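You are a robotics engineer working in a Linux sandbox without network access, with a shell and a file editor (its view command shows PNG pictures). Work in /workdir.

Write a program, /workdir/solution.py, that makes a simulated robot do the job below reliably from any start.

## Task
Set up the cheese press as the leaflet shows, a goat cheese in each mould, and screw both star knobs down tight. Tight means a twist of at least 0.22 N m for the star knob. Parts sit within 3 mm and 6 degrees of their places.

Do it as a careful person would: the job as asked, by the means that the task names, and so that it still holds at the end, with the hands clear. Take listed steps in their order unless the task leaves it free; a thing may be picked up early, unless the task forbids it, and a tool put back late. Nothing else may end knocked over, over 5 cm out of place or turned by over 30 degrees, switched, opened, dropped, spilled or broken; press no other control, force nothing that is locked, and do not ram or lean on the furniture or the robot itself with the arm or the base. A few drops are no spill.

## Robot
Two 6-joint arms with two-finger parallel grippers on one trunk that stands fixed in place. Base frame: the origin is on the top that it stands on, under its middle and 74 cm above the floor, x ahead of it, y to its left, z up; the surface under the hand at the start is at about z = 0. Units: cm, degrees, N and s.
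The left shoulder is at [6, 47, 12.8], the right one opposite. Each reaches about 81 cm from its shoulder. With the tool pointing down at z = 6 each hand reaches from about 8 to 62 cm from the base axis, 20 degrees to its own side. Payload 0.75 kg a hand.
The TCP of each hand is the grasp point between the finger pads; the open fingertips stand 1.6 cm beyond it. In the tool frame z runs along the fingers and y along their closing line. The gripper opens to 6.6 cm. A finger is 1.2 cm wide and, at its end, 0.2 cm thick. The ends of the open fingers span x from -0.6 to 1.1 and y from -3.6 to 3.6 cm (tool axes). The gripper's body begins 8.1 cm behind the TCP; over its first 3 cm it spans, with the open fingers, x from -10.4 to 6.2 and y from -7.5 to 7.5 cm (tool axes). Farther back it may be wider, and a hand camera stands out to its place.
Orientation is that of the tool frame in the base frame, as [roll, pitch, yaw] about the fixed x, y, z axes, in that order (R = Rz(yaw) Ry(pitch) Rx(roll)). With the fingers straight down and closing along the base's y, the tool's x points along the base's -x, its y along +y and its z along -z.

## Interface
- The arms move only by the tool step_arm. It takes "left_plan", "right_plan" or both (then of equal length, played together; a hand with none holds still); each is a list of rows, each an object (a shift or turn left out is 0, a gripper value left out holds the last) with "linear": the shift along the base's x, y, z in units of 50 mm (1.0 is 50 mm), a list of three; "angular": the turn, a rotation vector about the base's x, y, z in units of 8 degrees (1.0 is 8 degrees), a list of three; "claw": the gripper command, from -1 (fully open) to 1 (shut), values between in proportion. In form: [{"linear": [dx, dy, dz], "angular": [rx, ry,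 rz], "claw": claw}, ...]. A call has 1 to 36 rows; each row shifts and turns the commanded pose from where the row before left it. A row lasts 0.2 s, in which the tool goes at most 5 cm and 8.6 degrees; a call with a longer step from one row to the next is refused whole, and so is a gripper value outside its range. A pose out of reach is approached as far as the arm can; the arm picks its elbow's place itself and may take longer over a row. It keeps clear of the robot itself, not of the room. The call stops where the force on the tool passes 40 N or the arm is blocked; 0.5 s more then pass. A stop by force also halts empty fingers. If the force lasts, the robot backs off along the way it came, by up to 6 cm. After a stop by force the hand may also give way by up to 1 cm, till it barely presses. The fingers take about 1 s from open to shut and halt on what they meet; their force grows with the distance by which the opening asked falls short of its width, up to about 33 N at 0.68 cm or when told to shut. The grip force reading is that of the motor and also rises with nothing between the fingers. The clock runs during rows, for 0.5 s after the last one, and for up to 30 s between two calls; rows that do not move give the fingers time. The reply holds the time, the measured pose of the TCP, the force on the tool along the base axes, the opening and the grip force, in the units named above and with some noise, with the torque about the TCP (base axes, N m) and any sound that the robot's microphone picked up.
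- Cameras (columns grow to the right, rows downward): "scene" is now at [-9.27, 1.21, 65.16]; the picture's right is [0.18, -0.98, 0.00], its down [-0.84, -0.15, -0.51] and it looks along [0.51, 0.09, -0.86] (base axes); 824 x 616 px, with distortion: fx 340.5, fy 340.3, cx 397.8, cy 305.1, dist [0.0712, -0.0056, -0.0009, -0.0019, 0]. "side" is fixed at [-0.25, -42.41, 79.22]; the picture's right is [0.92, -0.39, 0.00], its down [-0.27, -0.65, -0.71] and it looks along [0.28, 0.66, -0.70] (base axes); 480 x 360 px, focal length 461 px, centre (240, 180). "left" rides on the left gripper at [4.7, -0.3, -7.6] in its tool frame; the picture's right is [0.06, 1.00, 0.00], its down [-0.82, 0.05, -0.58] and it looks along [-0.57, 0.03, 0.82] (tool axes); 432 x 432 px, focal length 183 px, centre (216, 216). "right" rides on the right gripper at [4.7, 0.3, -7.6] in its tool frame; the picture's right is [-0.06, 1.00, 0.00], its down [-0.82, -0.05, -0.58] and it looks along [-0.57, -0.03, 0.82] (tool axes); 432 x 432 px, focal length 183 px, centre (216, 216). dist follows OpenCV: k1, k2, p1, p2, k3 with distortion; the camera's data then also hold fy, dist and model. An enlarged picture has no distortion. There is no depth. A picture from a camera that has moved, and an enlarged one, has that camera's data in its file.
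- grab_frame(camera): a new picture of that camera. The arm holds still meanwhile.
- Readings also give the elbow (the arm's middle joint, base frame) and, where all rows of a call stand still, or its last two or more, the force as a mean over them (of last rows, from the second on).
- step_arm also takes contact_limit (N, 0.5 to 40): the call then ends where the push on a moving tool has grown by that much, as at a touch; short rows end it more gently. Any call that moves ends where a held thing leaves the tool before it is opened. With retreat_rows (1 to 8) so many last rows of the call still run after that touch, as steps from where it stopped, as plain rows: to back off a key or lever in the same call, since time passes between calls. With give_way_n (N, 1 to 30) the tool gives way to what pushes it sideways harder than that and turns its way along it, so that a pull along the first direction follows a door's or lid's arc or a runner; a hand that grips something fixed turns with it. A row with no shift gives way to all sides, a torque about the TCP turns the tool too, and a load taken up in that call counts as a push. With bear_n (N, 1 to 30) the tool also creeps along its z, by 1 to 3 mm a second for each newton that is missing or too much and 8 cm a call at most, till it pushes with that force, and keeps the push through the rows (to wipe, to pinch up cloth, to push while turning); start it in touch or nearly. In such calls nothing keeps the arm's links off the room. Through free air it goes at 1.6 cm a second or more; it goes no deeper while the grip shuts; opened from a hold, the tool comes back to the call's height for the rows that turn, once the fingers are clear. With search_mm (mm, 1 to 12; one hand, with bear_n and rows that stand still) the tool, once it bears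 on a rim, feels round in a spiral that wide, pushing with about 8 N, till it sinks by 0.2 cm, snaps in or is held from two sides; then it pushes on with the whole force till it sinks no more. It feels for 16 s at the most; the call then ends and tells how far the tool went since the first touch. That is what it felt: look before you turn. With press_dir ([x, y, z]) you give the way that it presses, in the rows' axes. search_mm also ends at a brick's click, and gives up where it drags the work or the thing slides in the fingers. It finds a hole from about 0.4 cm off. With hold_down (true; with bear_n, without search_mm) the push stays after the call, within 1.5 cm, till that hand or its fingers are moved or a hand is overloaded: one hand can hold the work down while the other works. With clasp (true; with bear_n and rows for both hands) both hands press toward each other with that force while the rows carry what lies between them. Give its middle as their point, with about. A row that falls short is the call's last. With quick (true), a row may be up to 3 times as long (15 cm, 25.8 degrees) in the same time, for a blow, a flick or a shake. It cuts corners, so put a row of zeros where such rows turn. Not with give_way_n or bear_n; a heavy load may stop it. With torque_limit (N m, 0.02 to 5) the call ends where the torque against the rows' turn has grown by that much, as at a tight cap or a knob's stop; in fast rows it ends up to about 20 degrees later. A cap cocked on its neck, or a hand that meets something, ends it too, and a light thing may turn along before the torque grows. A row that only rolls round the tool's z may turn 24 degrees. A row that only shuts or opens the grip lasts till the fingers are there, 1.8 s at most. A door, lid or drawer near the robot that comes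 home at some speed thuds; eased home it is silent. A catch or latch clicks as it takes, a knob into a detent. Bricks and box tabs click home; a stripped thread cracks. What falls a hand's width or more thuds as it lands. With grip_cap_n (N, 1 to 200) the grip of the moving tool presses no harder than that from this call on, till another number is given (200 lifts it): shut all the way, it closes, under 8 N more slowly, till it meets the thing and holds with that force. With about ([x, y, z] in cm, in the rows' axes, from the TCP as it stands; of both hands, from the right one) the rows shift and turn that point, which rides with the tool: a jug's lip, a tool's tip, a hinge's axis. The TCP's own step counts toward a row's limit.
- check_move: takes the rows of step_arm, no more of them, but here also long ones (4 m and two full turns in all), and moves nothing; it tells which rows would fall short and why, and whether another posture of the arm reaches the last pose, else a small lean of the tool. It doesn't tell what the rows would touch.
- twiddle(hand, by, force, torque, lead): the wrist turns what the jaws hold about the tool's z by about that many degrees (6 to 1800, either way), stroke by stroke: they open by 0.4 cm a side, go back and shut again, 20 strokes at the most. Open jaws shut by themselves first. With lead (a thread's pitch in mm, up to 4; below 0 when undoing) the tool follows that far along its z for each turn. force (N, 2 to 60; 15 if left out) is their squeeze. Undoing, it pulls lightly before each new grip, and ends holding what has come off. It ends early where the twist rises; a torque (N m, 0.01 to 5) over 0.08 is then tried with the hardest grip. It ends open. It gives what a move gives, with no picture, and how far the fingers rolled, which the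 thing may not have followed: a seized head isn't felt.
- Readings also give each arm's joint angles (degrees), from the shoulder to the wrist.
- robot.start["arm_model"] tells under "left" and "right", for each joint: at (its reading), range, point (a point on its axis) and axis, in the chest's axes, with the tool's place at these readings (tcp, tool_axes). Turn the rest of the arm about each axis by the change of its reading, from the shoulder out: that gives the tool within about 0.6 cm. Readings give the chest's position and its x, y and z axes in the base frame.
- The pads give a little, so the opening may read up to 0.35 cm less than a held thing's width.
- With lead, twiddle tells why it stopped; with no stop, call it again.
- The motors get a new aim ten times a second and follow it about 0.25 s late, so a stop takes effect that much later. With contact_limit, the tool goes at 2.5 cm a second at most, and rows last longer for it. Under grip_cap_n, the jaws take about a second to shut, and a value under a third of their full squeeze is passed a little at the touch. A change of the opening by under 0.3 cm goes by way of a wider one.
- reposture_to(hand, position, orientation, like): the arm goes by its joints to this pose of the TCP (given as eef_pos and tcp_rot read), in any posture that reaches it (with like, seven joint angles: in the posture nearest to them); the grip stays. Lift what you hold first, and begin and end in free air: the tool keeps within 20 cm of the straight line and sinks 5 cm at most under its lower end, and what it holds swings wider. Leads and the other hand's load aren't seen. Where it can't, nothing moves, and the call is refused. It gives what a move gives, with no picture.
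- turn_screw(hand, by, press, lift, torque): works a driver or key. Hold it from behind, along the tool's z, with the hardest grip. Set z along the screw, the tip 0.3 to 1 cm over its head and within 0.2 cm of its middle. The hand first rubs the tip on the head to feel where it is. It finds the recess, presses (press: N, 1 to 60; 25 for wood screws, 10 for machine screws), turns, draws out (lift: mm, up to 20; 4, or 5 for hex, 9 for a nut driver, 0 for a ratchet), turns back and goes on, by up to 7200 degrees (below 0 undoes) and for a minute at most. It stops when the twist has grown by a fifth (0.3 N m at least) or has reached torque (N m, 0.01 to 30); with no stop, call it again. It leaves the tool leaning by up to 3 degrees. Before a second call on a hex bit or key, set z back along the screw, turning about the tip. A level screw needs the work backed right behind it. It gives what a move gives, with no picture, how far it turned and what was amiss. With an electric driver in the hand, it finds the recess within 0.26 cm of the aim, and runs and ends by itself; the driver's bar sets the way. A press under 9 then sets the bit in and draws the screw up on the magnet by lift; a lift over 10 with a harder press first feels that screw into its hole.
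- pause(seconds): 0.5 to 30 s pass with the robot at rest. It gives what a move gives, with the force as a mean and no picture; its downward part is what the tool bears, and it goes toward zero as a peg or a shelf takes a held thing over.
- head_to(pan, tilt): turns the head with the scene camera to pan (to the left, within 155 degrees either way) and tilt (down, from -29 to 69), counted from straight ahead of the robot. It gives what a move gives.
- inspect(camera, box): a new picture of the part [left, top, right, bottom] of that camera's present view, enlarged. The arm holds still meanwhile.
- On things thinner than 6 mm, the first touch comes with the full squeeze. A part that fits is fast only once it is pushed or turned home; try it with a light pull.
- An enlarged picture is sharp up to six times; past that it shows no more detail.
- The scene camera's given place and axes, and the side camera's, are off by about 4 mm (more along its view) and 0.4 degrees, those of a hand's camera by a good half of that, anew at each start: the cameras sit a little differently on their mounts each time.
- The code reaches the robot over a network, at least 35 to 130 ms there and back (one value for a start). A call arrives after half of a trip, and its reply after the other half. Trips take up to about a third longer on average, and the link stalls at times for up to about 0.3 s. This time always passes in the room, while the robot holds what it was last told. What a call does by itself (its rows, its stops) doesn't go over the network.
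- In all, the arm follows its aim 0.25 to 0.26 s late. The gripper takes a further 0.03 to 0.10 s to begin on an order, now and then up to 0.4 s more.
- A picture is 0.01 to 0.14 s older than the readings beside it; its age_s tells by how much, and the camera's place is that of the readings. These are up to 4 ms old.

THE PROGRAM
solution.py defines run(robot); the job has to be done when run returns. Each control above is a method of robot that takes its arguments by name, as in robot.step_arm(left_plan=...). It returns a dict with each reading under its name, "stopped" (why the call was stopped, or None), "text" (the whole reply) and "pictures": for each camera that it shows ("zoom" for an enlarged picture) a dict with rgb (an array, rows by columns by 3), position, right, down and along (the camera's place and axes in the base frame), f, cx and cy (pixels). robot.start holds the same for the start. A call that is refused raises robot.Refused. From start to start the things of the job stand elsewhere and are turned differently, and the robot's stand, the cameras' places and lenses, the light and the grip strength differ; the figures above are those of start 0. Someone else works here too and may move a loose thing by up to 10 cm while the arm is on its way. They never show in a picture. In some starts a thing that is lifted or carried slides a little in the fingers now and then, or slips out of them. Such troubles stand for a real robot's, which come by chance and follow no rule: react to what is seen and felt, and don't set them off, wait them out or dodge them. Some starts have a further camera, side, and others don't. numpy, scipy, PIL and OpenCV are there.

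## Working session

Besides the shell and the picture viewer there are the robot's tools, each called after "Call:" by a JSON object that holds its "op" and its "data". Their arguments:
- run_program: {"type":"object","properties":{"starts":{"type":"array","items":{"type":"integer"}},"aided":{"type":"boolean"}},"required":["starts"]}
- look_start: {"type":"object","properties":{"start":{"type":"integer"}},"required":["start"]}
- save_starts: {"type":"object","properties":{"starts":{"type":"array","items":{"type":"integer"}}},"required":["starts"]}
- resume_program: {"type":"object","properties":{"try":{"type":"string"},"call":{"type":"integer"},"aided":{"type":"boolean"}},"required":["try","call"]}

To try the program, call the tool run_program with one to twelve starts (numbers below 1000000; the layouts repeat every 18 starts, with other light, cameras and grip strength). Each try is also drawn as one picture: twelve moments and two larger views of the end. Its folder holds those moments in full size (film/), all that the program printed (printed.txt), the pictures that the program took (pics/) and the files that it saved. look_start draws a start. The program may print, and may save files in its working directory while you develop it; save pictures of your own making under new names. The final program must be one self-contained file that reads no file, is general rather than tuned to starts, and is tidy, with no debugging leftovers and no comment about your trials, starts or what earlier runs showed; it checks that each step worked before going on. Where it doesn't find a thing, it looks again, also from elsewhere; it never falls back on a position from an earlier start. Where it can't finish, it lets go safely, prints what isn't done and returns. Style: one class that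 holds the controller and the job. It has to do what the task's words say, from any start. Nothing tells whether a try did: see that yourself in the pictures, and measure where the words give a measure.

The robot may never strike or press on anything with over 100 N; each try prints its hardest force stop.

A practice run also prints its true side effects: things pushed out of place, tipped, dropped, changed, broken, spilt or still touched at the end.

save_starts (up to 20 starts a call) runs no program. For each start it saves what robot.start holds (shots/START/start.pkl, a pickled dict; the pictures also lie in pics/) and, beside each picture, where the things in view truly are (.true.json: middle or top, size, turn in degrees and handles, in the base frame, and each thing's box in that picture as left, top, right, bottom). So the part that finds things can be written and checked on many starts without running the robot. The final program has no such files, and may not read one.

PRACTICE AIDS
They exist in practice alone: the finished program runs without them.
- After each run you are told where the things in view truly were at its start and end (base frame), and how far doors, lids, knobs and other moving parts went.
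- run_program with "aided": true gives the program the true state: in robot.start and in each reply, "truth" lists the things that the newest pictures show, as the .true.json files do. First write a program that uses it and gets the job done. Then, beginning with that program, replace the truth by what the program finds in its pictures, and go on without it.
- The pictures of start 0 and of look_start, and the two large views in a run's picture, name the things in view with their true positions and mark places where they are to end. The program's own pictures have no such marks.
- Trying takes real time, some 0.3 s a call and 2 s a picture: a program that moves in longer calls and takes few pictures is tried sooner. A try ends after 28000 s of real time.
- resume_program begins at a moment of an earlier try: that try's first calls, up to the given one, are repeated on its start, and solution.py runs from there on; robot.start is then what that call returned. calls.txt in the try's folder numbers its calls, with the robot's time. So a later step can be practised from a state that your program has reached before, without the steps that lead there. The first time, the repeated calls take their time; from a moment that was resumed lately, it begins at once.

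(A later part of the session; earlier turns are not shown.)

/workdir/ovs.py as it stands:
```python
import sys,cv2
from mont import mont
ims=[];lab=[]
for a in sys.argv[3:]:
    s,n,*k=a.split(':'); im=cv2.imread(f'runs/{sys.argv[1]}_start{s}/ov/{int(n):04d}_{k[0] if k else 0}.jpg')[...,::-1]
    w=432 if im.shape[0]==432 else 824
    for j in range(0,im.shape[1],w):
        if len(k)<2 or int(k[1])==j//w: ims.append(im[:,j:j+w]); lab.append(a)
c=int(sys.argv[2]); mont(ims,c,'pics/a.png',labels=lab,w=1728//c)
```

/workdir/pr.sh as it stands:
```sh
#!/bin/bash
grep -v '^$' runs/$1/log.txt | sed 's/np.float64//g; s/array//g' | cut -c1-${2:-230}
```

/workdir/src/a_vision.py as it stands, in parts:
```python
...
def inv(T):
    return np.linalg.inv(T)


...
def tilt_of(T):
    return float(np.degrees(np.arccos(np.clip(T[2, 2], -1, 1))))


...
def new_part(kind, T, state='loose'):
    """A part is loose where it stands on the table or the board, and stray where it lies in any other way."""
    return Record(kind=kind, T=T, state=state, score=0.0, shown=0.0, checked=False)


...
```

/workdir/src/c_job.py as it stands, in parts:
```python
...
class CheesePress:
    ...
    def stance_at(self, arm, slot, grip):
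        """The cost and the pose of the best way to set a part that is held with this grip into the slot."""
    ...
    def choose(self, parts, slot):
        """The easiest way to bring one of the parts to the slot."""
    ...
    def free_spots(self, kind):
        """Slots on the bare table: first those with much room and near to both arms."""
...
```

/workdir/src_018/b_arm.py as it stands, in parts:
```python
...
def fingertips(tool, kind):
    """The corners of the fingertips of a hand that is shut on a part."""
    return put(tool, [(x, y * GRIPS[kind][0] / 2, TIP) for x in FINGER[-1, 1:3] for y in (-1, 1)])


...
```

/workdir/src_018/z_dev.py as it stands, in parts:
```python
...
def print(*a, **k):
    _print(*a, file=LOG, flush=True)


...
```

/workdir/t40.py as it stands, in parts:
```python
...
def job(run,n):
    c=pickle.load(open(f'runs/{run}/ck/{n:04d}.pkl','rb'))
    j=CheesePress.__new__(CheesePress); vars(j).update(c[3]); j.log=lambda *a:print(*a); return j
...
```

```bash
cd /workdir; for s in 18 22 23 27; do echo "== $s"; ./pr.sh 020_start$s 500 | grep 'TRIAL\|MISHAP' | sed "s/.*TRIAL//; s/  */ /g; s/\[ /[/g; s/ \]/]/g; s/'bear_n': //; s/'search_mm': //; s/the commanded pose is now the measured one//" | cut -c1-260; done; ./pr.sh 020_start28 200 | tail -32
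```

```text
== 18
 18 24 MISHAP the knob is not where it was
 {3, 4} at [-0.05 -0.05 0.51] to [-0.06 -0.02 -0.31] 18 s [0.0, -8.7, 7.0] the right tool went since the first touch: [-0.1, -0.11, -0.33]
 {6, 4} at [-0.05 0.24 0.43] to [-0.27 0.64 -0.47] 18 s [6.9, 14.7, 10.9] the right tool went since the first touch: [-0.21, -0.4, -0.46]
 {3, 6} at [0.21 0.25 0.45] to [0.78 0.18 -2.26] 17 s [-0.9, -2.1, -2.2] the right tool went since the first touch: [0.45, 0.2, -0.96] | stopped in row 2 (right hand): it sank and bears again, or is held from two sides; 
 {6, 6} at [-0.19 0.26 0.34] to [1.46 0.83 -6.49] 13 s [0.7, 1.3, 3.8] the right tool went since the first touch: [1.64, -0.38, -6.13]
 {3, 4} at [-0.08 0.44 0.48] to [1.22 0.64 -6.05] 13 s [-0.5, 0.7, 1.6] the right tool went since the first touch: [0.82, -0.3, -3.71]
 {6, 4} at [0.25 0.01 0.5] to [1.47 0.21 -6.48] 13 s [-0.3, 0.3, 2.3] 
 {3, 6} at [-0.26 -0.01 0.44] to [0.71 -0.16 -5.99] 13 s [-0.3, 0.6, 2.6] 
 {6, 6} at [-0.02 -0.14 0.41] to [1.21 0.08 -7.53] 13 s [0.1, -0.3, 2.4] 
 {3, 4} at [-0.06 0.02 0.52] to [1. 0.24 -6.34] 13 s [0.6, -0.1, 2.9] 
 roll [0.43 0.32 -0.23] [0.2, -4.0, 3.3]
 roll [0.51 0.21 -0.49] [-2.2, -4.6, 1.2]
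 roll [-0.13 -0.23 -0.42] [-1.1, 1.6, -1.9]
== 22
 {3, 4} at [-0.04 -0.07 0.47] to [-0.21 0.23 -0.2] 18 s [-3.5, -13.1, 3.7] the right tool went since the first touch: [-0.07, -0.3, -0.05]
 {6, 4} at [-0.08 0.14 0.49] to [-0.37 0.19 -0.23] 15 s [1.3, 4.5, 5.7] the right tool went since the first touch: [-0.36, -0.44, -0.36] | stopped in row 2 (right hand): it sank and bears again, or is held from two sides; 
 {3, 6} at [0.19 0.21 0.42] to [0.03 -0.66 -1.32] 10 s [1.8, 6.6, 5.2] the right tool went since the first touch: [-0.33, 0.63, -1.41] | stopped in row 2 (right hand): it sank and bears again, or is held from two sides; 
 {6, 6} at [-0.12 0.17 0.45] to [-0.09 0.73 -0.56] 11 s [0.9, 1.8, 3.7] the right tool went since the first touch: [-0.11, -0.73, -0.64] | stopped in row 2 (right hand): it sank and bears again, or is held from two sides; 
 {3, 4} at [-0.09 0.47 0.51] to [-0.28 1.14 -0.57] 19 s [0.1, -7.5, 7.9] the right tool went since the first touch: [-0.19, -0.55, -0.24]
 {6, 4} at [0.34 -0. 0.51] to [0.54 -0.19 -6.34] 12 s [1.7, 4.1, 4.5] the right tool went since the first touch: [0.24, 0.17, -5.03]
 {3, 6} at [-0.32 0.07 0.49] to [-0.35 0.43 -6.03] 15 s [1.5, 4.5, 5.2] the right tool went since the first touch: [0.06, -0.32, -4.18]
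 {6, 6} at [-0.05 -0.13 0.35] to [0.64 0.06 -7.17] 13 s [0.9, -1.2, 2.7] 
 {3, 4} at [0.02 -0.02 0.55] to [0.55 0.06 -7.1] 13 s [0.9, 1.2, 3.6] 
 roll [0.18 0.5 -0.23] [-0.2, -6.9, 2.2]
 roll [-0.47 0.21 -0.39] [-2.2, -5.5, 0.5]
 roll [-0.6 -0.51 -0.28] [-2.0, 1.2, 1.3]
== 23
 {3, 4} at [-0.01 -0.02 0.33] to [1.14 0.02 -0.1] 14 s [3.6, 7.5, 10.3] the right tool went since the first touch: [1.13, 0.02, -0.2]
 {6, 4} at [-0.01 0.25 0.46] to [-0. 0.56 -0.28] 18 s [2.6, -2.5, 4.1] the right tool went since the first touch: [-0.21, -0.57, -0.42]
 {3, 6} at [0.29 0.28 0.46] to [0.62 0.16 -1.78] 10 s [0.9, 0.3, 1.0] the right tool went since the first touch: [0.2, -0.16, -0.56] | stopped in row 2 (right hand): it sank and bears again, or is held from two sides; 
 {6, 6} at [-0.2 0.21 0.46] to [-1.15 -0.33 -0.49] 6 s [-0.2, -0.2, 1.1] the right tool went since the first touch: [-1.04, 0.35, -0.58] | stopped in row 2 (right hand): it sank and bears again, or is held from two sides; 
 {3, 4} at [-0.05 0.44 0.52] to [-0.51 -0.06 -1.23] 12 s [0.6, 2.5, 2.0] the right tool went since the first touch: [-0.5, 0.56, -1.27] | stopped in row 2 (right hand): it sank and bears again, or is held from two sides; 
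 {6, 4} at [0.3 0.04 0.52] to [0.82 0.13 -7.01] 11 s [1.4, 0.1, 1.4] the right tool went since the first touch: [0.24, -0.17, -5.11]
 {3, 6} at [-0.24 0.05 0.42] to [0.16 0.21 -6.33] 16 s [1.1, 1.0, 0.5] the right tool went since the first touch: [0.15, -0.21, -4.29]
 {6, 6} at [0.04 -0.2 0.57] to [0.11 0.06 -6.77] 12 s [-0.5, -0.4, 2.3] 
 {3, 4} at [-0.04 -0.01 0.34] to [-0.08 0.26 -6.65] 12 s [-0.1, 0.9, 2.9] 
 roll [0.5 0.44 -0.26] [0.9, -5.0, 1.9]
 roll [0.41 0.41 -0.57] [0.0, -1.7, 0.4]
 roll [-0.31 -0.16 -0.55] [-0.3, 4.2, -1.0]
== 27
 {3, 4} at [0.02 -0.02 0.34] to [-0.32 -0.02 -0.5] 18 s [0.9, -6.2, 7.9] the right tool went since the first touch: [-0.37, -0.18, -0.34]
 {6, 4} at [0.03 0.23 0.56] to [0.69 0.25 -0.68] 7 s [-0.1, 1.1, 0.9] the right tool went since the first touch: [0.66, 0.09, -0.54] | stopped in row 2 (right hand): it sank and bears again, or is held from two sides; 
 {3, 6} at [0.18 0.31 0.36] to [0.74 0.02 -1.02] 13 s [-0.5, 1.7, 2.0] the right tool went since the first touch: [0.38, 0.03, -0.59] | stopped in row 2 (right hand): it sank and bears again, or is held from two sides; 
 {6, 6} at [-0.13 0.28 0.44] to [0.38 0.22 -0.78] 5 s [-1.6, -0.5, 1.9] the right tool went since the first touch: [0.46, 0.09, -0.6] | stopped in row 2 (right hand): it sank and bears again, or is held from two sides; 
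 {3, 4} at [0.02 0.39 0.53] to [0.77 0.56 -5.11] 13 s [2.8, 0.9, 4.2] the right tool went since the first touch: [0.75, -0.1, -4.27]
 {6, 4} at [0.28 0.1 0.35] to [0.85 -0.01 -7.23] 12 s [2.3, 2.1, 2.6] 
 {3, 6} at [-0.3 -0.11 0.41] to [-0.11 -0.2 -1.74] 7 s [0.1, -0.6, 1.4] the right tool went since the first touch: [0.02, -0.12, -0.51] | stopped in row 2 (right hand): it sank and bears again, or is held from two sides; 
 {6, 6} at [-0.06 -0.13 0.52] to [0.16 -0.45 -2.58] 5 s [-1.6, -1.7, 1.5] the right tool went since the first touch: [0.02, 0.03, -0.67] | stopped in row 2 (right hand): it sank and bears again, or is held from two sides; 
 {3, 4} at [-0.06 -0.04 0.3] to [0.16 -0.69 -1.99] 14 s [-0.1, -0.9, 0.4] the right tool went since the first touch: [0.0, 0.62, -0.63] | stopped in row 2 (right hand): it sank and bears again, or is held from two sides; 
 roll [0.11 0.79 -0.02] [4.7, 6.4, 4.4]
 roll [-2.12 0.4 -0.41] [0.6, 0.8, -1.4]
 roll [-1.19 -1.28 -0.52] [0.7, 7.7, 0.1]
  82  113       lower 1.70 [ 0.04 -0.06  0.01  0.31  0.1  -0.1 ] [0.9, -1.1, 4.0]
  83  114       lower 1.13 [-0.02 -0.05 -0.12 -0.11  0.17 -0.16] [1.0, -0.7, 4.4]
  84  115       lower 0.57 [-0.1   0.   -0.22 -0.08  0.26 -0.16] [0.4, -1.0, 4.0]
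  85  115       lower 0.00 [ 0.01  0.13 -0.33  0.3   0.11  0.21] [-0.4, 1.4, 2.8]
  87  117     steer 2 miss 0.05
  88  119   gripped knob 3.69 18.1
  91  120     in hand [ -0.75   0.03   0.68   0.27 -25.62  -0.24] 0.57 101
  92  122 MISHAP there is no room to set the knob down
Trouble: there is no room to set the knob down.
  97  130    press [-0.01 -0.    0.    0.    0.   -0.02] [ 0.01 -0.01 -0.    0.01  0.01 -0.  ] 0.97 0.79
  97  130    gone knob [35.36 16.72  0.  ] 0.0
  97  130    stray knob 0.76 [15.1  19.02  2.01] [ 0.95 -0.11  0.29]
  97  130 survey {} bas(19.9,5.4):0.79 pla(34.0,1.1):0.99 bar(47.4,4.0):0.98 boa(29.2,37.3):0.68 mou(26.8,26.4):0.80 mou(16.0,26.2):0.81 che(37.2,37.2):0.97 che(29.2,37.3):0.98 che(21.2,37.5):0.98 fol
  98  136 ======== checkpoint knob
  98  136 MISHAP no knob can be brought to its place
Trouble: no knob can be brought to its place.
 101  139    press [-0.01  0.    0.    0.    0.   -0.01] [ 0.01 -0.   -0.    0.01  0.01 -0.  ] 0.97 0.78
 101  139 survey {} bas(19.9,5.4):0.78 pla(34.0,1.1):0.99 bar(47.4,4.0):0.98 boa(29.2,37.3):0.70 mou(26.8,26.4):0.80 mou(16.0,26.2):0.83 che(37.2,37.2):0.99 che(29.2,37.3):0.95 che(21.2,37.5):0.97 fol
 102  141 ======== checkpoint knob
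 102  141 MISHAP no knob can be brought to its place
Trouble: no knob can be brought to its place.
 105  144    press [-0.    0.    0.    0.    0.   -0.03] [ 0.01 -0.01 -0.    0.01  0.01  0.  ] 0.97 0.79
 105  144 survey {} bas(19.9,5.4):0.79 pla(34.0,1.1):0.99 bar(47.4,4.0):0.99 boa(29.2,37.3):0.68 mou(26.8,26.4):0.81 mou(16.0,26.2):0.87 che(37.2,37.2):0.99 che(29.2,37.3):0.93 che(21.2,37.5):0.97 fol
 106  146 ======== checkpoint knob
 106  146 MISHAP no knob can be brought to its place
Trouble: no knob can be brought to its place.
 109  149    press [-0.01 -0.    0.    0.    0.    0.01] [ 0.01 -0.   -0.    0.    0.01 -0.  ] 0.97 0.83
 109  149 survey {} bas(19.9,5.4):0.83 pla(34.0,1.1):0.99 bar(47.4,4.0):0.97 boa(29.2,37.3):0.59 mou(26.7,26.4):0.80 mou(16.0,26.2):0.86 che(37.2,37.2):0.99 che(29.2,37.3):0.97 che(21.2,37.5):0.97 fol
 110  152 ======== checkpoint knob
 110  152 MISHAP no knob can be brought to its place
Trouble: no knob can be brought to its place.
END 110 151.6
```

```bash
cd /workdir && ./pr.sh 020_start28 250 | grep -v 'steer\|lower' | head -40 | cut -c1-210; python3 - <<'E'
import sys; sys.argv=['x']
exec(open('/workdir/t40.py').read().split("def why")[0])
j=job('020_start28',98); arm=[a for a in j.arms if a.held][0]
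print(arm.name,inv(arm.grip)[:3,3],tilt_of(arm.grip),arm.grip[:3,2], fingertips(arm.grip,'knob')[:,2])
for spot in j.free_spots('knob'): print(spot.T[:2,3],j.stance_at(arm,spot,arm.grip)[0], j.choose([new_part('knob',spot.T)],j.slots[1]).cost)
E
python3 ovs.py 020 4 28:91:0 28:97:1
```

```text
   6   10 leaflet [52.59 12.35] 0.97
   8   10    press [-0.05 -0.04  0.    0.    0.    0.11] [ 0.12  0.    0.01 -0.03  0.14  0.  ] 0.96 0.84
  10   10    press [-0.01  0.02  0.    0.    0.   -0.03] [ 0.03 -0.03 -0.    0.03  0.03 -0.01] 0.97 0.77
  10   10 survey {} bas(19.9,5.4):0.77 pla(34.0,1.1):1.00 bar(47.5,4.0):1.00 boa(29.2,37.3):0.71 mou(35.2,26.1):0.82 mou(26.8,26.4):0.88 mou(16.0,26.2):0.84 che(37.2,37.2):0.99 che(29.2,37.3):0.96 che(21.2,37.5
  11   16 ======== checkpoint knob
  11   16 plan knob loose left cost 5.0 [45.36 28.86] yaw -15 [ 0.34  0.   -0.94] [  6. -14.]
  14   22 mount left [ 0.16 -0.13 -0.01  0.    0.    0.  ] 0.93
  15   22    look left [ 0.14  1.19 -0.1   0.79  1.19  2.84] [0.88] kno:1.00 fol:0.94 fol:0.83 che:0.87 che:1.00 che:0.99 mou:0.93 mou:0.93 mou:0.75 boa:0.97 bar:1.00 pla:0.92 bas:0.92
  18   28    look left [-0.08 -0.44  0.07 -0.22  0.17 -0.06] [0.73] [0.08 0.09 0.   0.   0.   1.15] *kno:0.77 spr:0.84 spr:0.83 bar:1.00
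  21   29    look left [ 0.    0.   -0.07 -0.01  0.15  0.  ] [0.84] [ 0.03 -0.02  0.    0.    0.    0.53] *kno:0.68 spr:0.90
  28   36   gripped knob 3.57 18.9
  31   37     in hand [ 0.09  0.01 -0.16 -0.12 -4.01  0.1 ] 0.76 79
  31   37     via 7 0 False
  31   37     via 7 0 False
  31   37     via 7 45 False
  31   37     via 7 45 True
  34   48     in hand [ 0.02  0.01 -0.02 -0.02  0.86  0.04] 0.87 38
  34   48    look left [-0.37  0.45 -0.75  0.61  0.11  0.01] [0.44] 
  40   52     in hand [ 0.06  0.01 -0.08  0.05  0.95  0.2 ] 0.8 79
  40   52    look left [ 0.04 -0.01 -0.07  0.1  -0.02 -0.04] [0.52] bas:0.69
  53   61     in hand [ 0.02  0.   -0.03  0.08  0.37  0.14] 0.82 78
  53   61   sunk knob (0, 0, 0) z 0.0 left -0.02
  57   64    look left [-0.3  -0.02  0.44 -0.58 -0.   -0.12] [0.98] [-0.06  0.57  0.3   5.22 -0.25  2.36] *kno:0.09 bas:0.94
  57   64   examine knob False free 0.09 dz 0.00 tilt 0.0 seated 0.06 [0.05 0.05]
  57   64 MISHAP the knob is not where it was expected
Trouble: the knob is not where it was expected.
  59   68     via 7 0 False
  59   68     via 7 0 False
  59   68     via 7 45 True
  63   80    press [-0.   -0.    0.    0.    0.   -0.01] [ 0.02 -0.01 -0.    0.02  0.02 -0.02] 0.98 0.78
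  63   80    gone mould [35.25 26.1   0.  ] 0.18
  63   80    stray knob 0.76 [33.62 15.71  1.4 ] [0.33 0.43 0.84]
  63   80 survey {} bas(19.9,5.4):0.78 pla(34.0,1.1):0.99 bar(47.4,4.0):0.99 boa(29.2,37.3):0.66 mou(26.8,26.4):0.81 mou(16.0,26.2):0.83 che(37.2,37.2):0.98 che(29.2,37.3):0.96 che(21.2,37.5):0.98 fol(28.0,46.1
  64   87 ======== checkpoint knob
  67   93    look left [ 0.04 -0.02  0.03 -0.24  0.05  0.04] [0.89] mou:0.69 col:1.00 col:0.95 kno:0.92 spr:1.00 spr:1.00 bar:1.00 pla:0.92 bas:0.41
  67   93    stray knob 0.84 [35.12 16.63  1.11] [0.28 0.12 0.95]
  71   98    look left [ 0.04  0.01 -0.02  0.03  0.03 -0.08] [0.89] [ 0.11 -0.09 -0.3  -0.87 -0.56 -3.17] *kno:0.94 mou:0.78 col:0.94 col:0.94 kno:0.92 spr:0.89 spr:1.00 bar:0.99 pla:0.91 bas:0.33
  71   98   examine knob False free 0.94 dz -0.25 tilt 17.4 seated 0.13 [-0.    0.01]
  72  100 ======== checkpoint knob
  72  100 plan knob stray left cost 13.3 [34.92 16.41] yaw -23 [ 0.34  0.   -0.94] [  6. -14.]
left [-0.02  0.03  3.4 ] 174.3762535788574 [-0.1   0.01 -1.  ] [1.8  1.82 1.92 1.94]
[ 7.5 13. ] 0.0030412434763069395 inf
[  6. -14.] inf 0.0055704892470568815
[ 3.  14.5] 0.00820712206050575 inf
[  1.5 -15.5] inf 0.0016221667184712649
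[  9. -17.] inf 0.01117596148753498
[ 13.5 -17. ] inf 0.02576211098048994
[ 6.  17.5] 0.004123413057182026 inf
[ 0.  17.5] 0.0005917359895662098 inf
[  4.5 -18.5] inf 0.0036852390951267393
[ 18. -17.] inf 0.09933474525659958
```

View /workdir/pics/a.png

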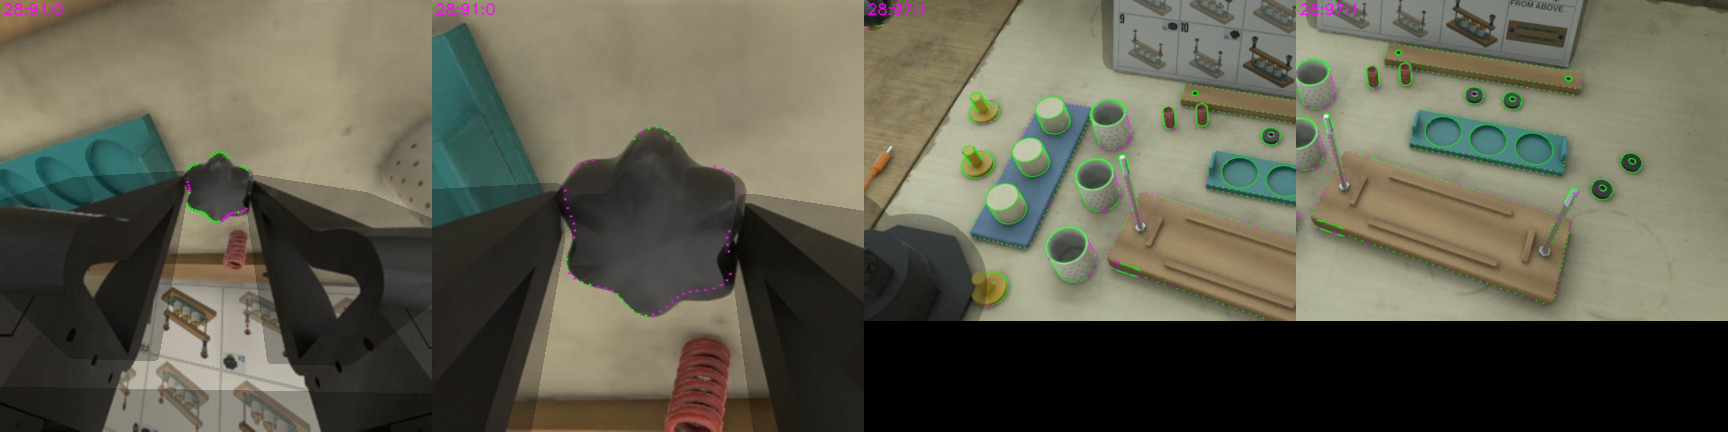

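```bash
cd /workdir && wc -l src/*.py && sed -n 1,420p src/c_job.py
```

```text
  248 src/a2_find.py
  438 src/a_vision.py
  254 src/b_arm.py
  920 src/c_job.py
  105 src/z_dev.py
 1965 total


# ---------------------------------------------------------------- the job

WANTED = dict(base=1, plate=1, bar=1, board=1, mould=3, cheese=3, follower=3, spring=2, knob=2, collar=4)
PARK = {'left': (30, 49, 28), 'right': (32, -40, 28)}
OVERVIEWS = {'left': [(28, 26, 25), (24, 36, 24), (34, 22, 24)], 'right': [(27, -10, 25), (22, -16, 25), (32, -16, 24)]}
HEAD_POSES = [(12, 56), (2, 61), (22, 51)]
MIDDLE_AIMS = [(30, 31, 3), (30, -3, 3)]
OUTER_AIMS = [(8, 20, 0), (8, -16, 0), (32, -30, 0), (50, 45, 0), (50, -15, 0)]
SEARCH_PLACES = [(32, -6, 4), (32, 12, 4), (22, 26, 4), (11, 10, 4), (14, -14, 4), (42, 28, 4), (30, 42, 4), (40, -18, 4)]
# Offsets along and across the press, and turns, with which a part is offered to its slot.
OFFERS = [(0, 0, 0), (0, 0, 0), (0, 0.13, 0), (0, -0.13, 0), (0.13, 0, 0.4), (-0.13, 0, -0.4)]
SWEEP, PITCH, TIGHT = 165, 0.125, 0.32
PATIENCE = 14


class Mishap(Exception):
    """A step didn't go as planned."""


def new_slot(kind, on, T, mouth=0.0, drop=0.1):
    """A place for a part, on another one or on the table. It is entered at the height mouth, and let go at drop."""
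    return Record(kind=kind, on=on, T=T, mouth=mouth, drop=drop, part=None, turns=0.0, stops=0)


def new_slots():
    """The leaflet's steps in their order."""
    base = new_slot('base', None, pose())
    plate = new_slot('plate', base, pose((0, 0, 2.4)), 0.6)
    moulds = [new_slot('mould', plate, pose((k * POCKET_X, 0, 0.42)), 0.68) for k in (1, 0, -1)]
    slots = [base, plate] + moulds
    slots += [new_slot('cheese', mould, pose((0, 0, 0.4)), 5.2) for mould in moulds]
    slots += [new_slot('follower', mould, pose((0, 0, 4.2)), 1.4, 0.2) for mould in moulds]
    z = 11.0
    for kind, thickness in (('bar', 1.6), ('collar', 0.8), ('spring', 3.6), ('collar', 0.8)):
        slots += [new_slot(kind, base, pose((k * ROD_X, 0, z)), ROD_TOP - z) for k in ((0,) if kind == 'bar' else (1, -1))]
        z += thickness
    return slots + [new_slot('knob', base, pose((k * ROD_X, 0, ROD_TOP)), 0, -0.25) for k in (1, -1)]


def seat_of(slot):
    return slot.on.part.T @ slot.T if slot.on else slot.T


def drop_for(slot, grip):
    """How far over its seat a part is let go: the fingertips stay clear of the seat, and of a mould's rim."""
    return max(slot.drop, 0.2 - fingertips(grip, slot.kind)[:, 2].min() + slot.mouth * (slot.kind == 'cheese'))


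def rise_for(part, grip):
    """How far above its grip the hand is when the fingertips are just clear of the part."""
    points = part_points(part.kind)
    return put(part.T, points[np.abs(points[:, 0]) < 5])[:, 2].max() + 0.7 - fingertips(part.T @ grip, part.kind)[:, 2].min()


class CheesePress:
    """Moves the arms, keeps track of the parts and builds the press."""

    def __init__(self, robot):
        self.robot = robot
        self.arms = [new_arm(name, robot.start['arm_model'][name], robot.start['chest position']) for name in PARK]
        self.slots = new_slots()
        self.parts = []
        self.fixtures = [new_part('turret', pose((*arm.shoulder[:2], 0))) for arm in self.arms] + [new_part('trunk', pose())]
        self.head = self.head_doubt = None
        self.failures = []
        self.note(robot.start)

    # ------------------------------------------------------------ what is where

    def standing(self):
        return [p for p in self.parts if p.state != 'held']

    def obstacles(self, but=()):
        return [p for p in self.standing() + self.fixtures if all(p is not other for other in but)]

    def press_parts(self):
        return [p for p in self.parts if p.state in ('anchor', 'set')]

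    def missing(self):
        return {kind: n - sum(p.kind == kind for p in self.parts) for kind, n in WANTED.items()}

    def glimpsed(self, kind):
        """The stray parts of a kind that no hand has looked at closely."""
        return [p for p in self.parts if p.kind == kind and p.state == 'stray' and not p.checked]

    def forget(self, part):
        self.parts = [p for p in self.parts if p is not part]

    def open_slots(self):
        """The empty slots of the leaflet's present step."""
        for _, step in itertools.groupby(self.slots, lambda slot: slot.kind):
            empty = [slot for slot in step if not slot.part]
            if empty:
                return empty
        return []

    def left_to_do(self):
        return ([f'a {slot.kind} is not in its place' for slot in self.slots if not slot.part]
                + ['a knob is not tight' for slot in self.slots[-2:] if slot.stops < 2])

    # ------------------------------------------------------------ moving

    def note(self, reply):
        """Takes over the readings of a reply."""
        for arm in self.arms:
            tool = pose(reply[arm.name + '_eef_pos'])
            tool[:3, :3] = Rotation.from_euler('xyz', reply[arm.name + '_tcp_rot'], degrees=True).as_matrix()
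            rough = np.array(reply[arm.name + '_joint angles'])[JOINTS]
            fine = joints_for(arm, tool, rough, as_read=True)
            arm.q = rough if fine is None else fine
            arm.opening, arm.twist = reply[arm.name + '_opening'], abs(reply[arm.name + '_torque'][2])
            if arm.held and arm.opening < GRIPS[arm.held.kind][0] - 0.8:
                self.forget(arm.held)
                arm.held = None
            if arm.held:
                arm.held.T = true_pose(arm) @ inv(arm.grip)
        return reply

    def step(self, arm, rows, **options):
        """Plays rows; tells whether they ran to their end. Only a limit on the torque may stop them."""
        held = arm.held
        stopped = self.note(self.robot.step_arm(**{arm.name + '_plan': rows}, **options))['stopped']
        if stopped:
            arm.lead = play_of(arm, arm.q)[1]
        if held and not arm.held:
            raise Mishap(f'the {held.kind} has slipped out of the fingers')
        if stopped and not ('torque_limit' in options and 'torque' in stopped):
            raise Mishap(f'the {arm.name} arm was stopped: {stopped}')
        return not stopped

    def play(self, arm, path):
        """Leads the arm through these joint readings; the commands allow for the joints' friction and sag.

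        It gives by how much the joints stay behind beyond their friction.
        """
        half, sag = play_of(arm, arm.q)
        q, lead = arm.q, arm.lead
        last, rows = chain(arm, q + lead - sag)[0], []
        for target in path:
            half, sag = play_of(arm, target)
            q, lead = target, np.clip(np.clip(lead, -half, half) + (target - q) * half / 0.04, -half, half)
            aim = chain(arm, q + lead - sag)[0]
            way = gap(last, aim)
            n = int(max(norm(way[:3]) / 3.5, norm(way[3:]) / 8)) + 1
            rows += [{'linear': (way[:3] / 5 / n).tolist(), 'angular': (way[3:] / 8 / n).tolist()}] * n
            last = aim
        q0, lead0 = arm.q, arm.lead  # DBG
        for k in range(0, len(rows), 36):
            self.step(arm, rows[k:k + 36])
        self.record(arm, q0, lead0, q, lead, len(rows), False)  # DBG
        lead = q + lead - arm.q
        arm.lead = np.clip(lead, -half, half)
        return lead - arm.lead

    def line(self, arm, goal):
        """The joint readings along the straight way to a pose, as far as the arm reaches."""
        start, path = true_pose(arm), [arm.q]
        way = gap(start, goal)
        n = int(max(norm(way[:3]) / 1.2, norm(way[3:]) / 6)) + 1
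        for k in range(1, n + 1):
            q = joints_for(arm, moved(start, way * k / n), path[-1])
            if q is None:
                break
            path.append(q)
        return path[1:] or path

    def steer(self, arm, goal, within=0.15):
        """Goes straight to a pose, and corrects till the fingers, or what they hold, are that near their places."""
        points = np.array([(0, y * arm.opening / 2, TIP) for y in (-1, 1)])
        if arm.held:
            points = put(inv(arm.grip), rims(SHAPES[arm.held.kind][0]))
        for k in range(9):
            now = true_pose(arm)
            miss = max(np.linalg.norm((put(goal, points) - put(now, points)) * (1, 1, 0.5), axis=1).max(),
                       0.07 * norm(gap(now, goal)[3:]))
            if miss < within * (1 + 0.15 * k) or k == 8:
                break
            self.play(arm, self.line(arm, goal))
        self.log('    steer', k, 'miss %.2f' % miss)  # DBG
        if miss > within + 0.4:
            raise Mishap(f'the {arm.name} hand does not get to its place')

    def lower(self, arm, goal, pace):
        """Lowers the hand in short steps to a pose, and eases off where something holds it up. It gives the height left."""
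        left = true_pose(arm)[2, 3] - goal[2, 3]
        for z in np.linspace(left, 0, int(abs(left) / pace) + 2)[1:]:
            behind = 0
            for _ in range(2):
                behind += self.play(arm, self.line(arm, shifted(goal, (0, 0, z))))
                left = true_pose(arm)[2, 3] - goal[2, 3]
                self.log('      lower %.2f' % z, gap(shifted(goal, (0, 0, z)), true_pose(arm)), self.robot.last[arm.name + '_contact_force'])  # DBG
                if not 0.15 < left - z < 0.4:
                    break
            if left - z > 0.15:
                arm.lead += behind
                self.play(arm, [arm.q])
                break
        return left

    def rise(self, arm, by):
        self.play(arm, self.line(arm, shifted(true_pose(arm), (0, 0, by))))

    def route(self, arm, start, end):
        """Joint readings that lead from start to end over all that lies between; None if the arm can't rise so far."""
        bulk = hand_points(arm.opening)
        if arm.held:
            bulk = np.vstack([bulk, put(inv(arm.grip), part_points(arm.held.kind))])
        postures = np.linspace(start, end, int((np.abs(end - start) / (3, 3, 3, 6, 6, 7)).max()) + 3)
        tools = [true_pose(arm, q) for q in postures]
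        points = np.array([np.vstack([put(T, bulk), forearm(arm, q)]) for T, q in zip(tools, postures)])
        need = np.pad(lifts(points, self.obstacles(), 1.5), 1)
        heights = arch(np.max([need[:-2], need[1:-1], need[2:]], 0))
        up, down = (np.linspace(0, h, int(h / 1.5) + 2)[1:] if h else [] for h in heights[[0, -1]])
        stops = [(0, h) for h in up] + list(enumerate(heights)) + [(-1, heights[-1] - h) for h in [0, *down]]
        path = []
        for k, h in stops:
            path.append(joints_for(arm, shifted(tools[k], (0, 0, h)), postures[k]) if h else postures[k])
            if path[-1] is None:
                return None
        return path

    def travel(self, arm, goal):
        """Takes the hand through free air to a pose."""
        end = posture_at(arm, goal)
        if end is None:
            raise Mishap(f'the {arm.name} arm is at the end of its reach')
        path = self.route(arm, arm.q, end)
        ends = [(true_pose(arm), arm.q), (goal, end)]
        for far, angle, (T, q) in itertools.product((7, 14), range(0, 360, 45), ends):
            if path:
                break
            via = joints_for(arm, shifted(T, put(pose(turn=(0, 0, angle)), (far, 0, 0))), q)
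            legs = via is not None and (self.route(arm, arm.q, via), self.route(arm, via, end))
            path = legs and all(legs) and legs[0] + legs[1]
            self.log('    via', far, angle, bool(path))  # DBG
        if not path:
            raise Mishap(f'no way is free for the {arm.name} arm')
        self.play(arm, path)

    def park(self, arm):
        if norm(true_pose(arm)[:3, 3] - PARK[arm.name]) > 4:
            self.travel(arm, facing_down(PARK[arm.name], 0))

    def ready(self, arm):
        """Gets the other arm out of this one's way, and has this one learn its errors if it hasn't yet."""
        for other in self.arms:
            if other is not arm:
                self.park(other)
        if not arm.calibrated:
            self.calibrate(arm)

    def set_gape(self, arm, opening):
        arm.shut = False
        self.step(arm, [{'claw': 1 - 2 * min(opening / OPEN, 1)}])

    def grab(self, arm, kind, force):
        """Shuts the fingers; tells whether they have met a thing as wide as this kind."""
        arm.shut = True
        self.step(arm, [{'claw': 1}] + [{}] * 3, grip_cap_n=force)
        self.log('  gripped', kind, arm.opening, self.robot.last[arm.name + '_finger_force'])  # DBG
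        return -0.6 < arm.opening - GRIPS[kind][0] < 0.25

    # ------------------------------------------------------------ seeing with the head

    def picture(self, camera, middle, size):
        box = [round(float(m + side * s / 2)) for side in (-1, 1) for m, s in zip(middle, size)]
        return new_view(self.robot.inspect(camera=camera, box=box)['pictures']['zoom'])

    def head_views(self, aims, zoom=2.9):
        """Enlarged pictures around these places, without what the arms and the leaflet cover."""
        size = np.array(self.head.free.shape[::-1])
        half = size / zoom / 2
        views = [self.picture('scene', np.clip(project(self.head, aim), half, size - half), 2 * half) for aim in aims]
        for view in views:
            view.T = self.head.T
            cover(view, clouds_of(self.fixtures))
            for arm in self.arms:
                mask_arm(view, arm)
        return views

    def find_press(self):
        """Finds the leaflet, the base and the parts, and corrects the pose of the head's camera by them."""
        for arm in self.arms:
            self.park(arm)
        for pan, tilt in HEAD_POSES:
            self.note(self.robot.head_to(pan=pan, tilt=tilt))
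            self.head = new_view(self.robot.grab_frame(camera='scene')['pictures']['scene'])
            views = self.head_views(MIDDLE_AIMS)
            sheet = find_leaflet(views)
            leaflet = new_part('leaflet', upright(sheet.T, sheet.T[:3, 3]))
            for view in views if sheet.score > 0.5 else ():
                cover(view, clouds_of([leaflet]))
            parts = find_parts(views, WANTED, [], 0.45)
            base = next((p for p in parts if p.kind == 'base'), None)
            if base:
                break
        else:
            raise Mishap('the base is not to be seen')
        foot = project(views[0], leaflet.T[:3, 3])
        for reaches in ((7, 5, 4), (3, 2)):
            fit(views, [(p, on_table(p.kind, 0.5)) for p in parts], parts, spread((0, 0, 0.6), (0.4, 0.4, 0)), reaches)
        self.head.T, self.head_doubt = views[0].T, spread(0.3, 0.25)
        leaflet.T[:3, 3] = on_level(views[0], foot, 0)
        if sheet.score <= 0.5:
            leaflet.T[0, 3] = max(put(p.T, part_points(p.kind))[:, 0].max() for p in parts) + 1.3
        base.T = pose(base.T[:3, 3], (0, 0, wrap(yaw_of(base.T) + 90, 180) - 90))
        base.state, self.slots[0].part, self.parts = 'anchor', base, parts
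        self.fixtures.append(leaflet)
        self.log('leaflet', leaflet.T[:2, 3], round(sheet.score, 2))  # DBG
        self.track_press(self.press_views(ROD_TOP))
        self.survey()

    def press_views(self, top):
        """Close views of both ends of the press, up to this height."""
        return self.head_views(put(self.slots[0].part.T, [(k * 0.8 * ROD_X, 0, top / 2 + 1) for k in (-1, 1)]), 5)

    def track_press(self, views):
        """Follows the press, which may slide on the table, and refines the pose of the head's camera by it."""
        base, press = self.slots[0].part, self.press_parts()

        def carry(motion):
            for part in press:
                part.T = motion @ part.T
        before, eye = base.T, self.head.T  # DBG
        motion, match = search(views, press, self.parts, (1.5, 1.5, 0, 0, 0, 6), base.T[:3, 3], 1500, 3)
        if match < 0.3:
            for found in find_parts(views, {'base': 1}, [], 0.45):
                turn = wrap(yaw_of(found.T) - yaw_of(base.T), 180)
                motion = pose(found.T[:3, 3], (0, 0, turn)) @ pose(-base.T[:3, 3])
        carry(motion)
        start = base.T
        doubt = fit(views, [(base, on_table('base', 0.2))], self.parts, self.head_doubt, (6, 4, 3, 2))[0]
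        motion, base.T = base.T @ inv(start), start
        self.log('   press', gap(before, motion @ start), gap(eye, views[0].T), round(match, 2), round(base.score, 2))  # DBG
        if base.score < 0.3:
            raise Mishap('the base is not to be seen')
        carry(motion)
        self.head.T, self.head_doubt = views[0].T, doubt + spread(0.01, 0.01)
        self.draw(views, press)  # DBG

    def survey(self):
        """Takes stock with the head's camera: follows the press and the parts, and looks for those that are gone."""
        for arm in self.arms:
            self.park(arm)
        views = self.head_views(MIDDLE_AIMS)
        self.track_press(views)
        for part in [p for p in self.parts if p.state in ('loose', 'stray')]:
            seen = new_part(part.kind, part.T)
            doubt = on_table(part.kind, 0.3) if part.state == 'loose' else spread(0.1, 1)
            fit(views, [(seen, doubt)], [seen if p is part else p for p in self.parts], reaches=(5, 4, 3, 2))
            if seen.shown > 15 and seen.score < (0.4 if part.kind == 'board' or part.checked else 0.55):
                self.log('   gone', part.kind, part.T[:3, 3], round(seen.score, 2))  # DBG
                self.forget(part)
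            elif seen.shown > 15 and part.state == 'loose':
                part.T, part.score = seen.T, seen.score
        self.find_missing(views, GRIPS)
        self.log('survey', {k: n for k, n in self.missing().items() if n}, ' '.join('%s(%.1f,%.1f):%.2f' % (p.kind[:3] + '?' * (p.state == 'stray'), *p.T[:2, 3], p.score) for p in self.parts if p.state != 'set'))  # DBG
        self.draw(views, self.parts)  # DBG

    def find_missing(self, views, kinds, hints=()):
        """Adds the missing parts of these kinds that the views show, standing or lying in any way."""
        self.parts += find_parts(views, {k: n for k, n in self.missing().items() if k in (*kinds, 'board')}, self.standing(), 0.72)
        for kind in kinds:
            seats = [shifted(seat_of(s), (0, 0, z)) for s in self.open_slots() if s.kind == kind for z in (0, s.mouth)]
            while self.missing()[kind]:
                part, merit = find_stray(views, kind, self.standing(), [*hints, *seats])
                self.log('   stray', kind, round(merit, 2), *([middle_of(part), part.T[:3, 2]] if part else []))  # DBG
                if merit < 0.68:
                    break
                self.parts.append(part)

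    def look_from_head(self, arm):
        """Corrects the hand's pose by how the head's camera shows the long part that it holds over the press."""
        part = arm.held
        views = self.press_views(part.T[2, 3])
        self.track_press(views)
        arm.doubt[14:, 14:] += spread(0.12, 0.25)
        expected = expect(arm, inv(arm.grip))
        part.T = expected.T
        part.T = search(views, [part], self.parts, (0.9, 0.9, 0, 0, 0, 2), part.T[:3, 3], 1500, 2)[0] @ part.T
        off = np.r_[np.zeros(6), gap(expected.T, part.T)]
        doubt = fit(views, [(part, expected.doubt)], self.parts, reaches=(7, 5, 3, 2), off=off)[1]
        self.log('   head', gap(expected.T, part.T), round(part.score, 2), round(part.shown))  # DBG
        self.draw(views, [part])  # DBG
        if part.score > 0.45:
            learn(arm, expected, part.T, doubt)
        part.T = true_pose(arm) @ inv(arm.grip)

    # ------------------------------------------------------------ seeing with a hand

    def hand_views(self, arm, aim=None):
        """The hand camera's whole picture and an enlarged part around the aim, with the tool's frame as their world."""
        views = [self.picture(arm.name, (216, 216), (432, 432))]
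        if arm.mount is None:
            arm.mount = inv(chain(arm, arm.q)[0]) @ views[0].T
        views[0].T = arm.mount
        if aim is not None:
            middle = np.clip(project(views[0], put(inv(true_pose(arm)), aim)), 80, 352)
            views.append(self.picture(arm.name, middle, (160, 160)))
            views[1].T = arm.mount
        return views

    def calibrate(self, arm):
        """Learns from the open fingers where the camera sits, and from the parts below where the hand is."""
        self.set_gape(arm, OPEN)
        for place in OVERVIEWS[arm.name]:
            self.travel(arm, facing_down(place, -40 if arm.name == 'left' else 50))
            view, = self.hand_views(arm)
            fingers, trials = new_part('fingers', pose(turn=(90, 0, 0))), []
            for step in itertools.product((-0.4, 0.4), (-0.3, 0.3), (-0.4, 0.4)):
                view.T = shifted(arm.mount, step)
                view.T = inv(search([view], [fingers], [], (0.45, 0.35, 0.45, 0, 0, 0), np.zeros(3), leads=2)[0]) @ view.T
                fit([view], [(fingers, FIXED)], camera=spread(0.2, 0))
                trials.append((fingers.score, view.T))
            score, mount = max(trials, key=lambda trial: trial[0])
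            self.log('mount', arm.name, gap(arm.mount, mount), round(score, 2))  # DBG
            if score > 0.7:
                arm.mount = mount
```

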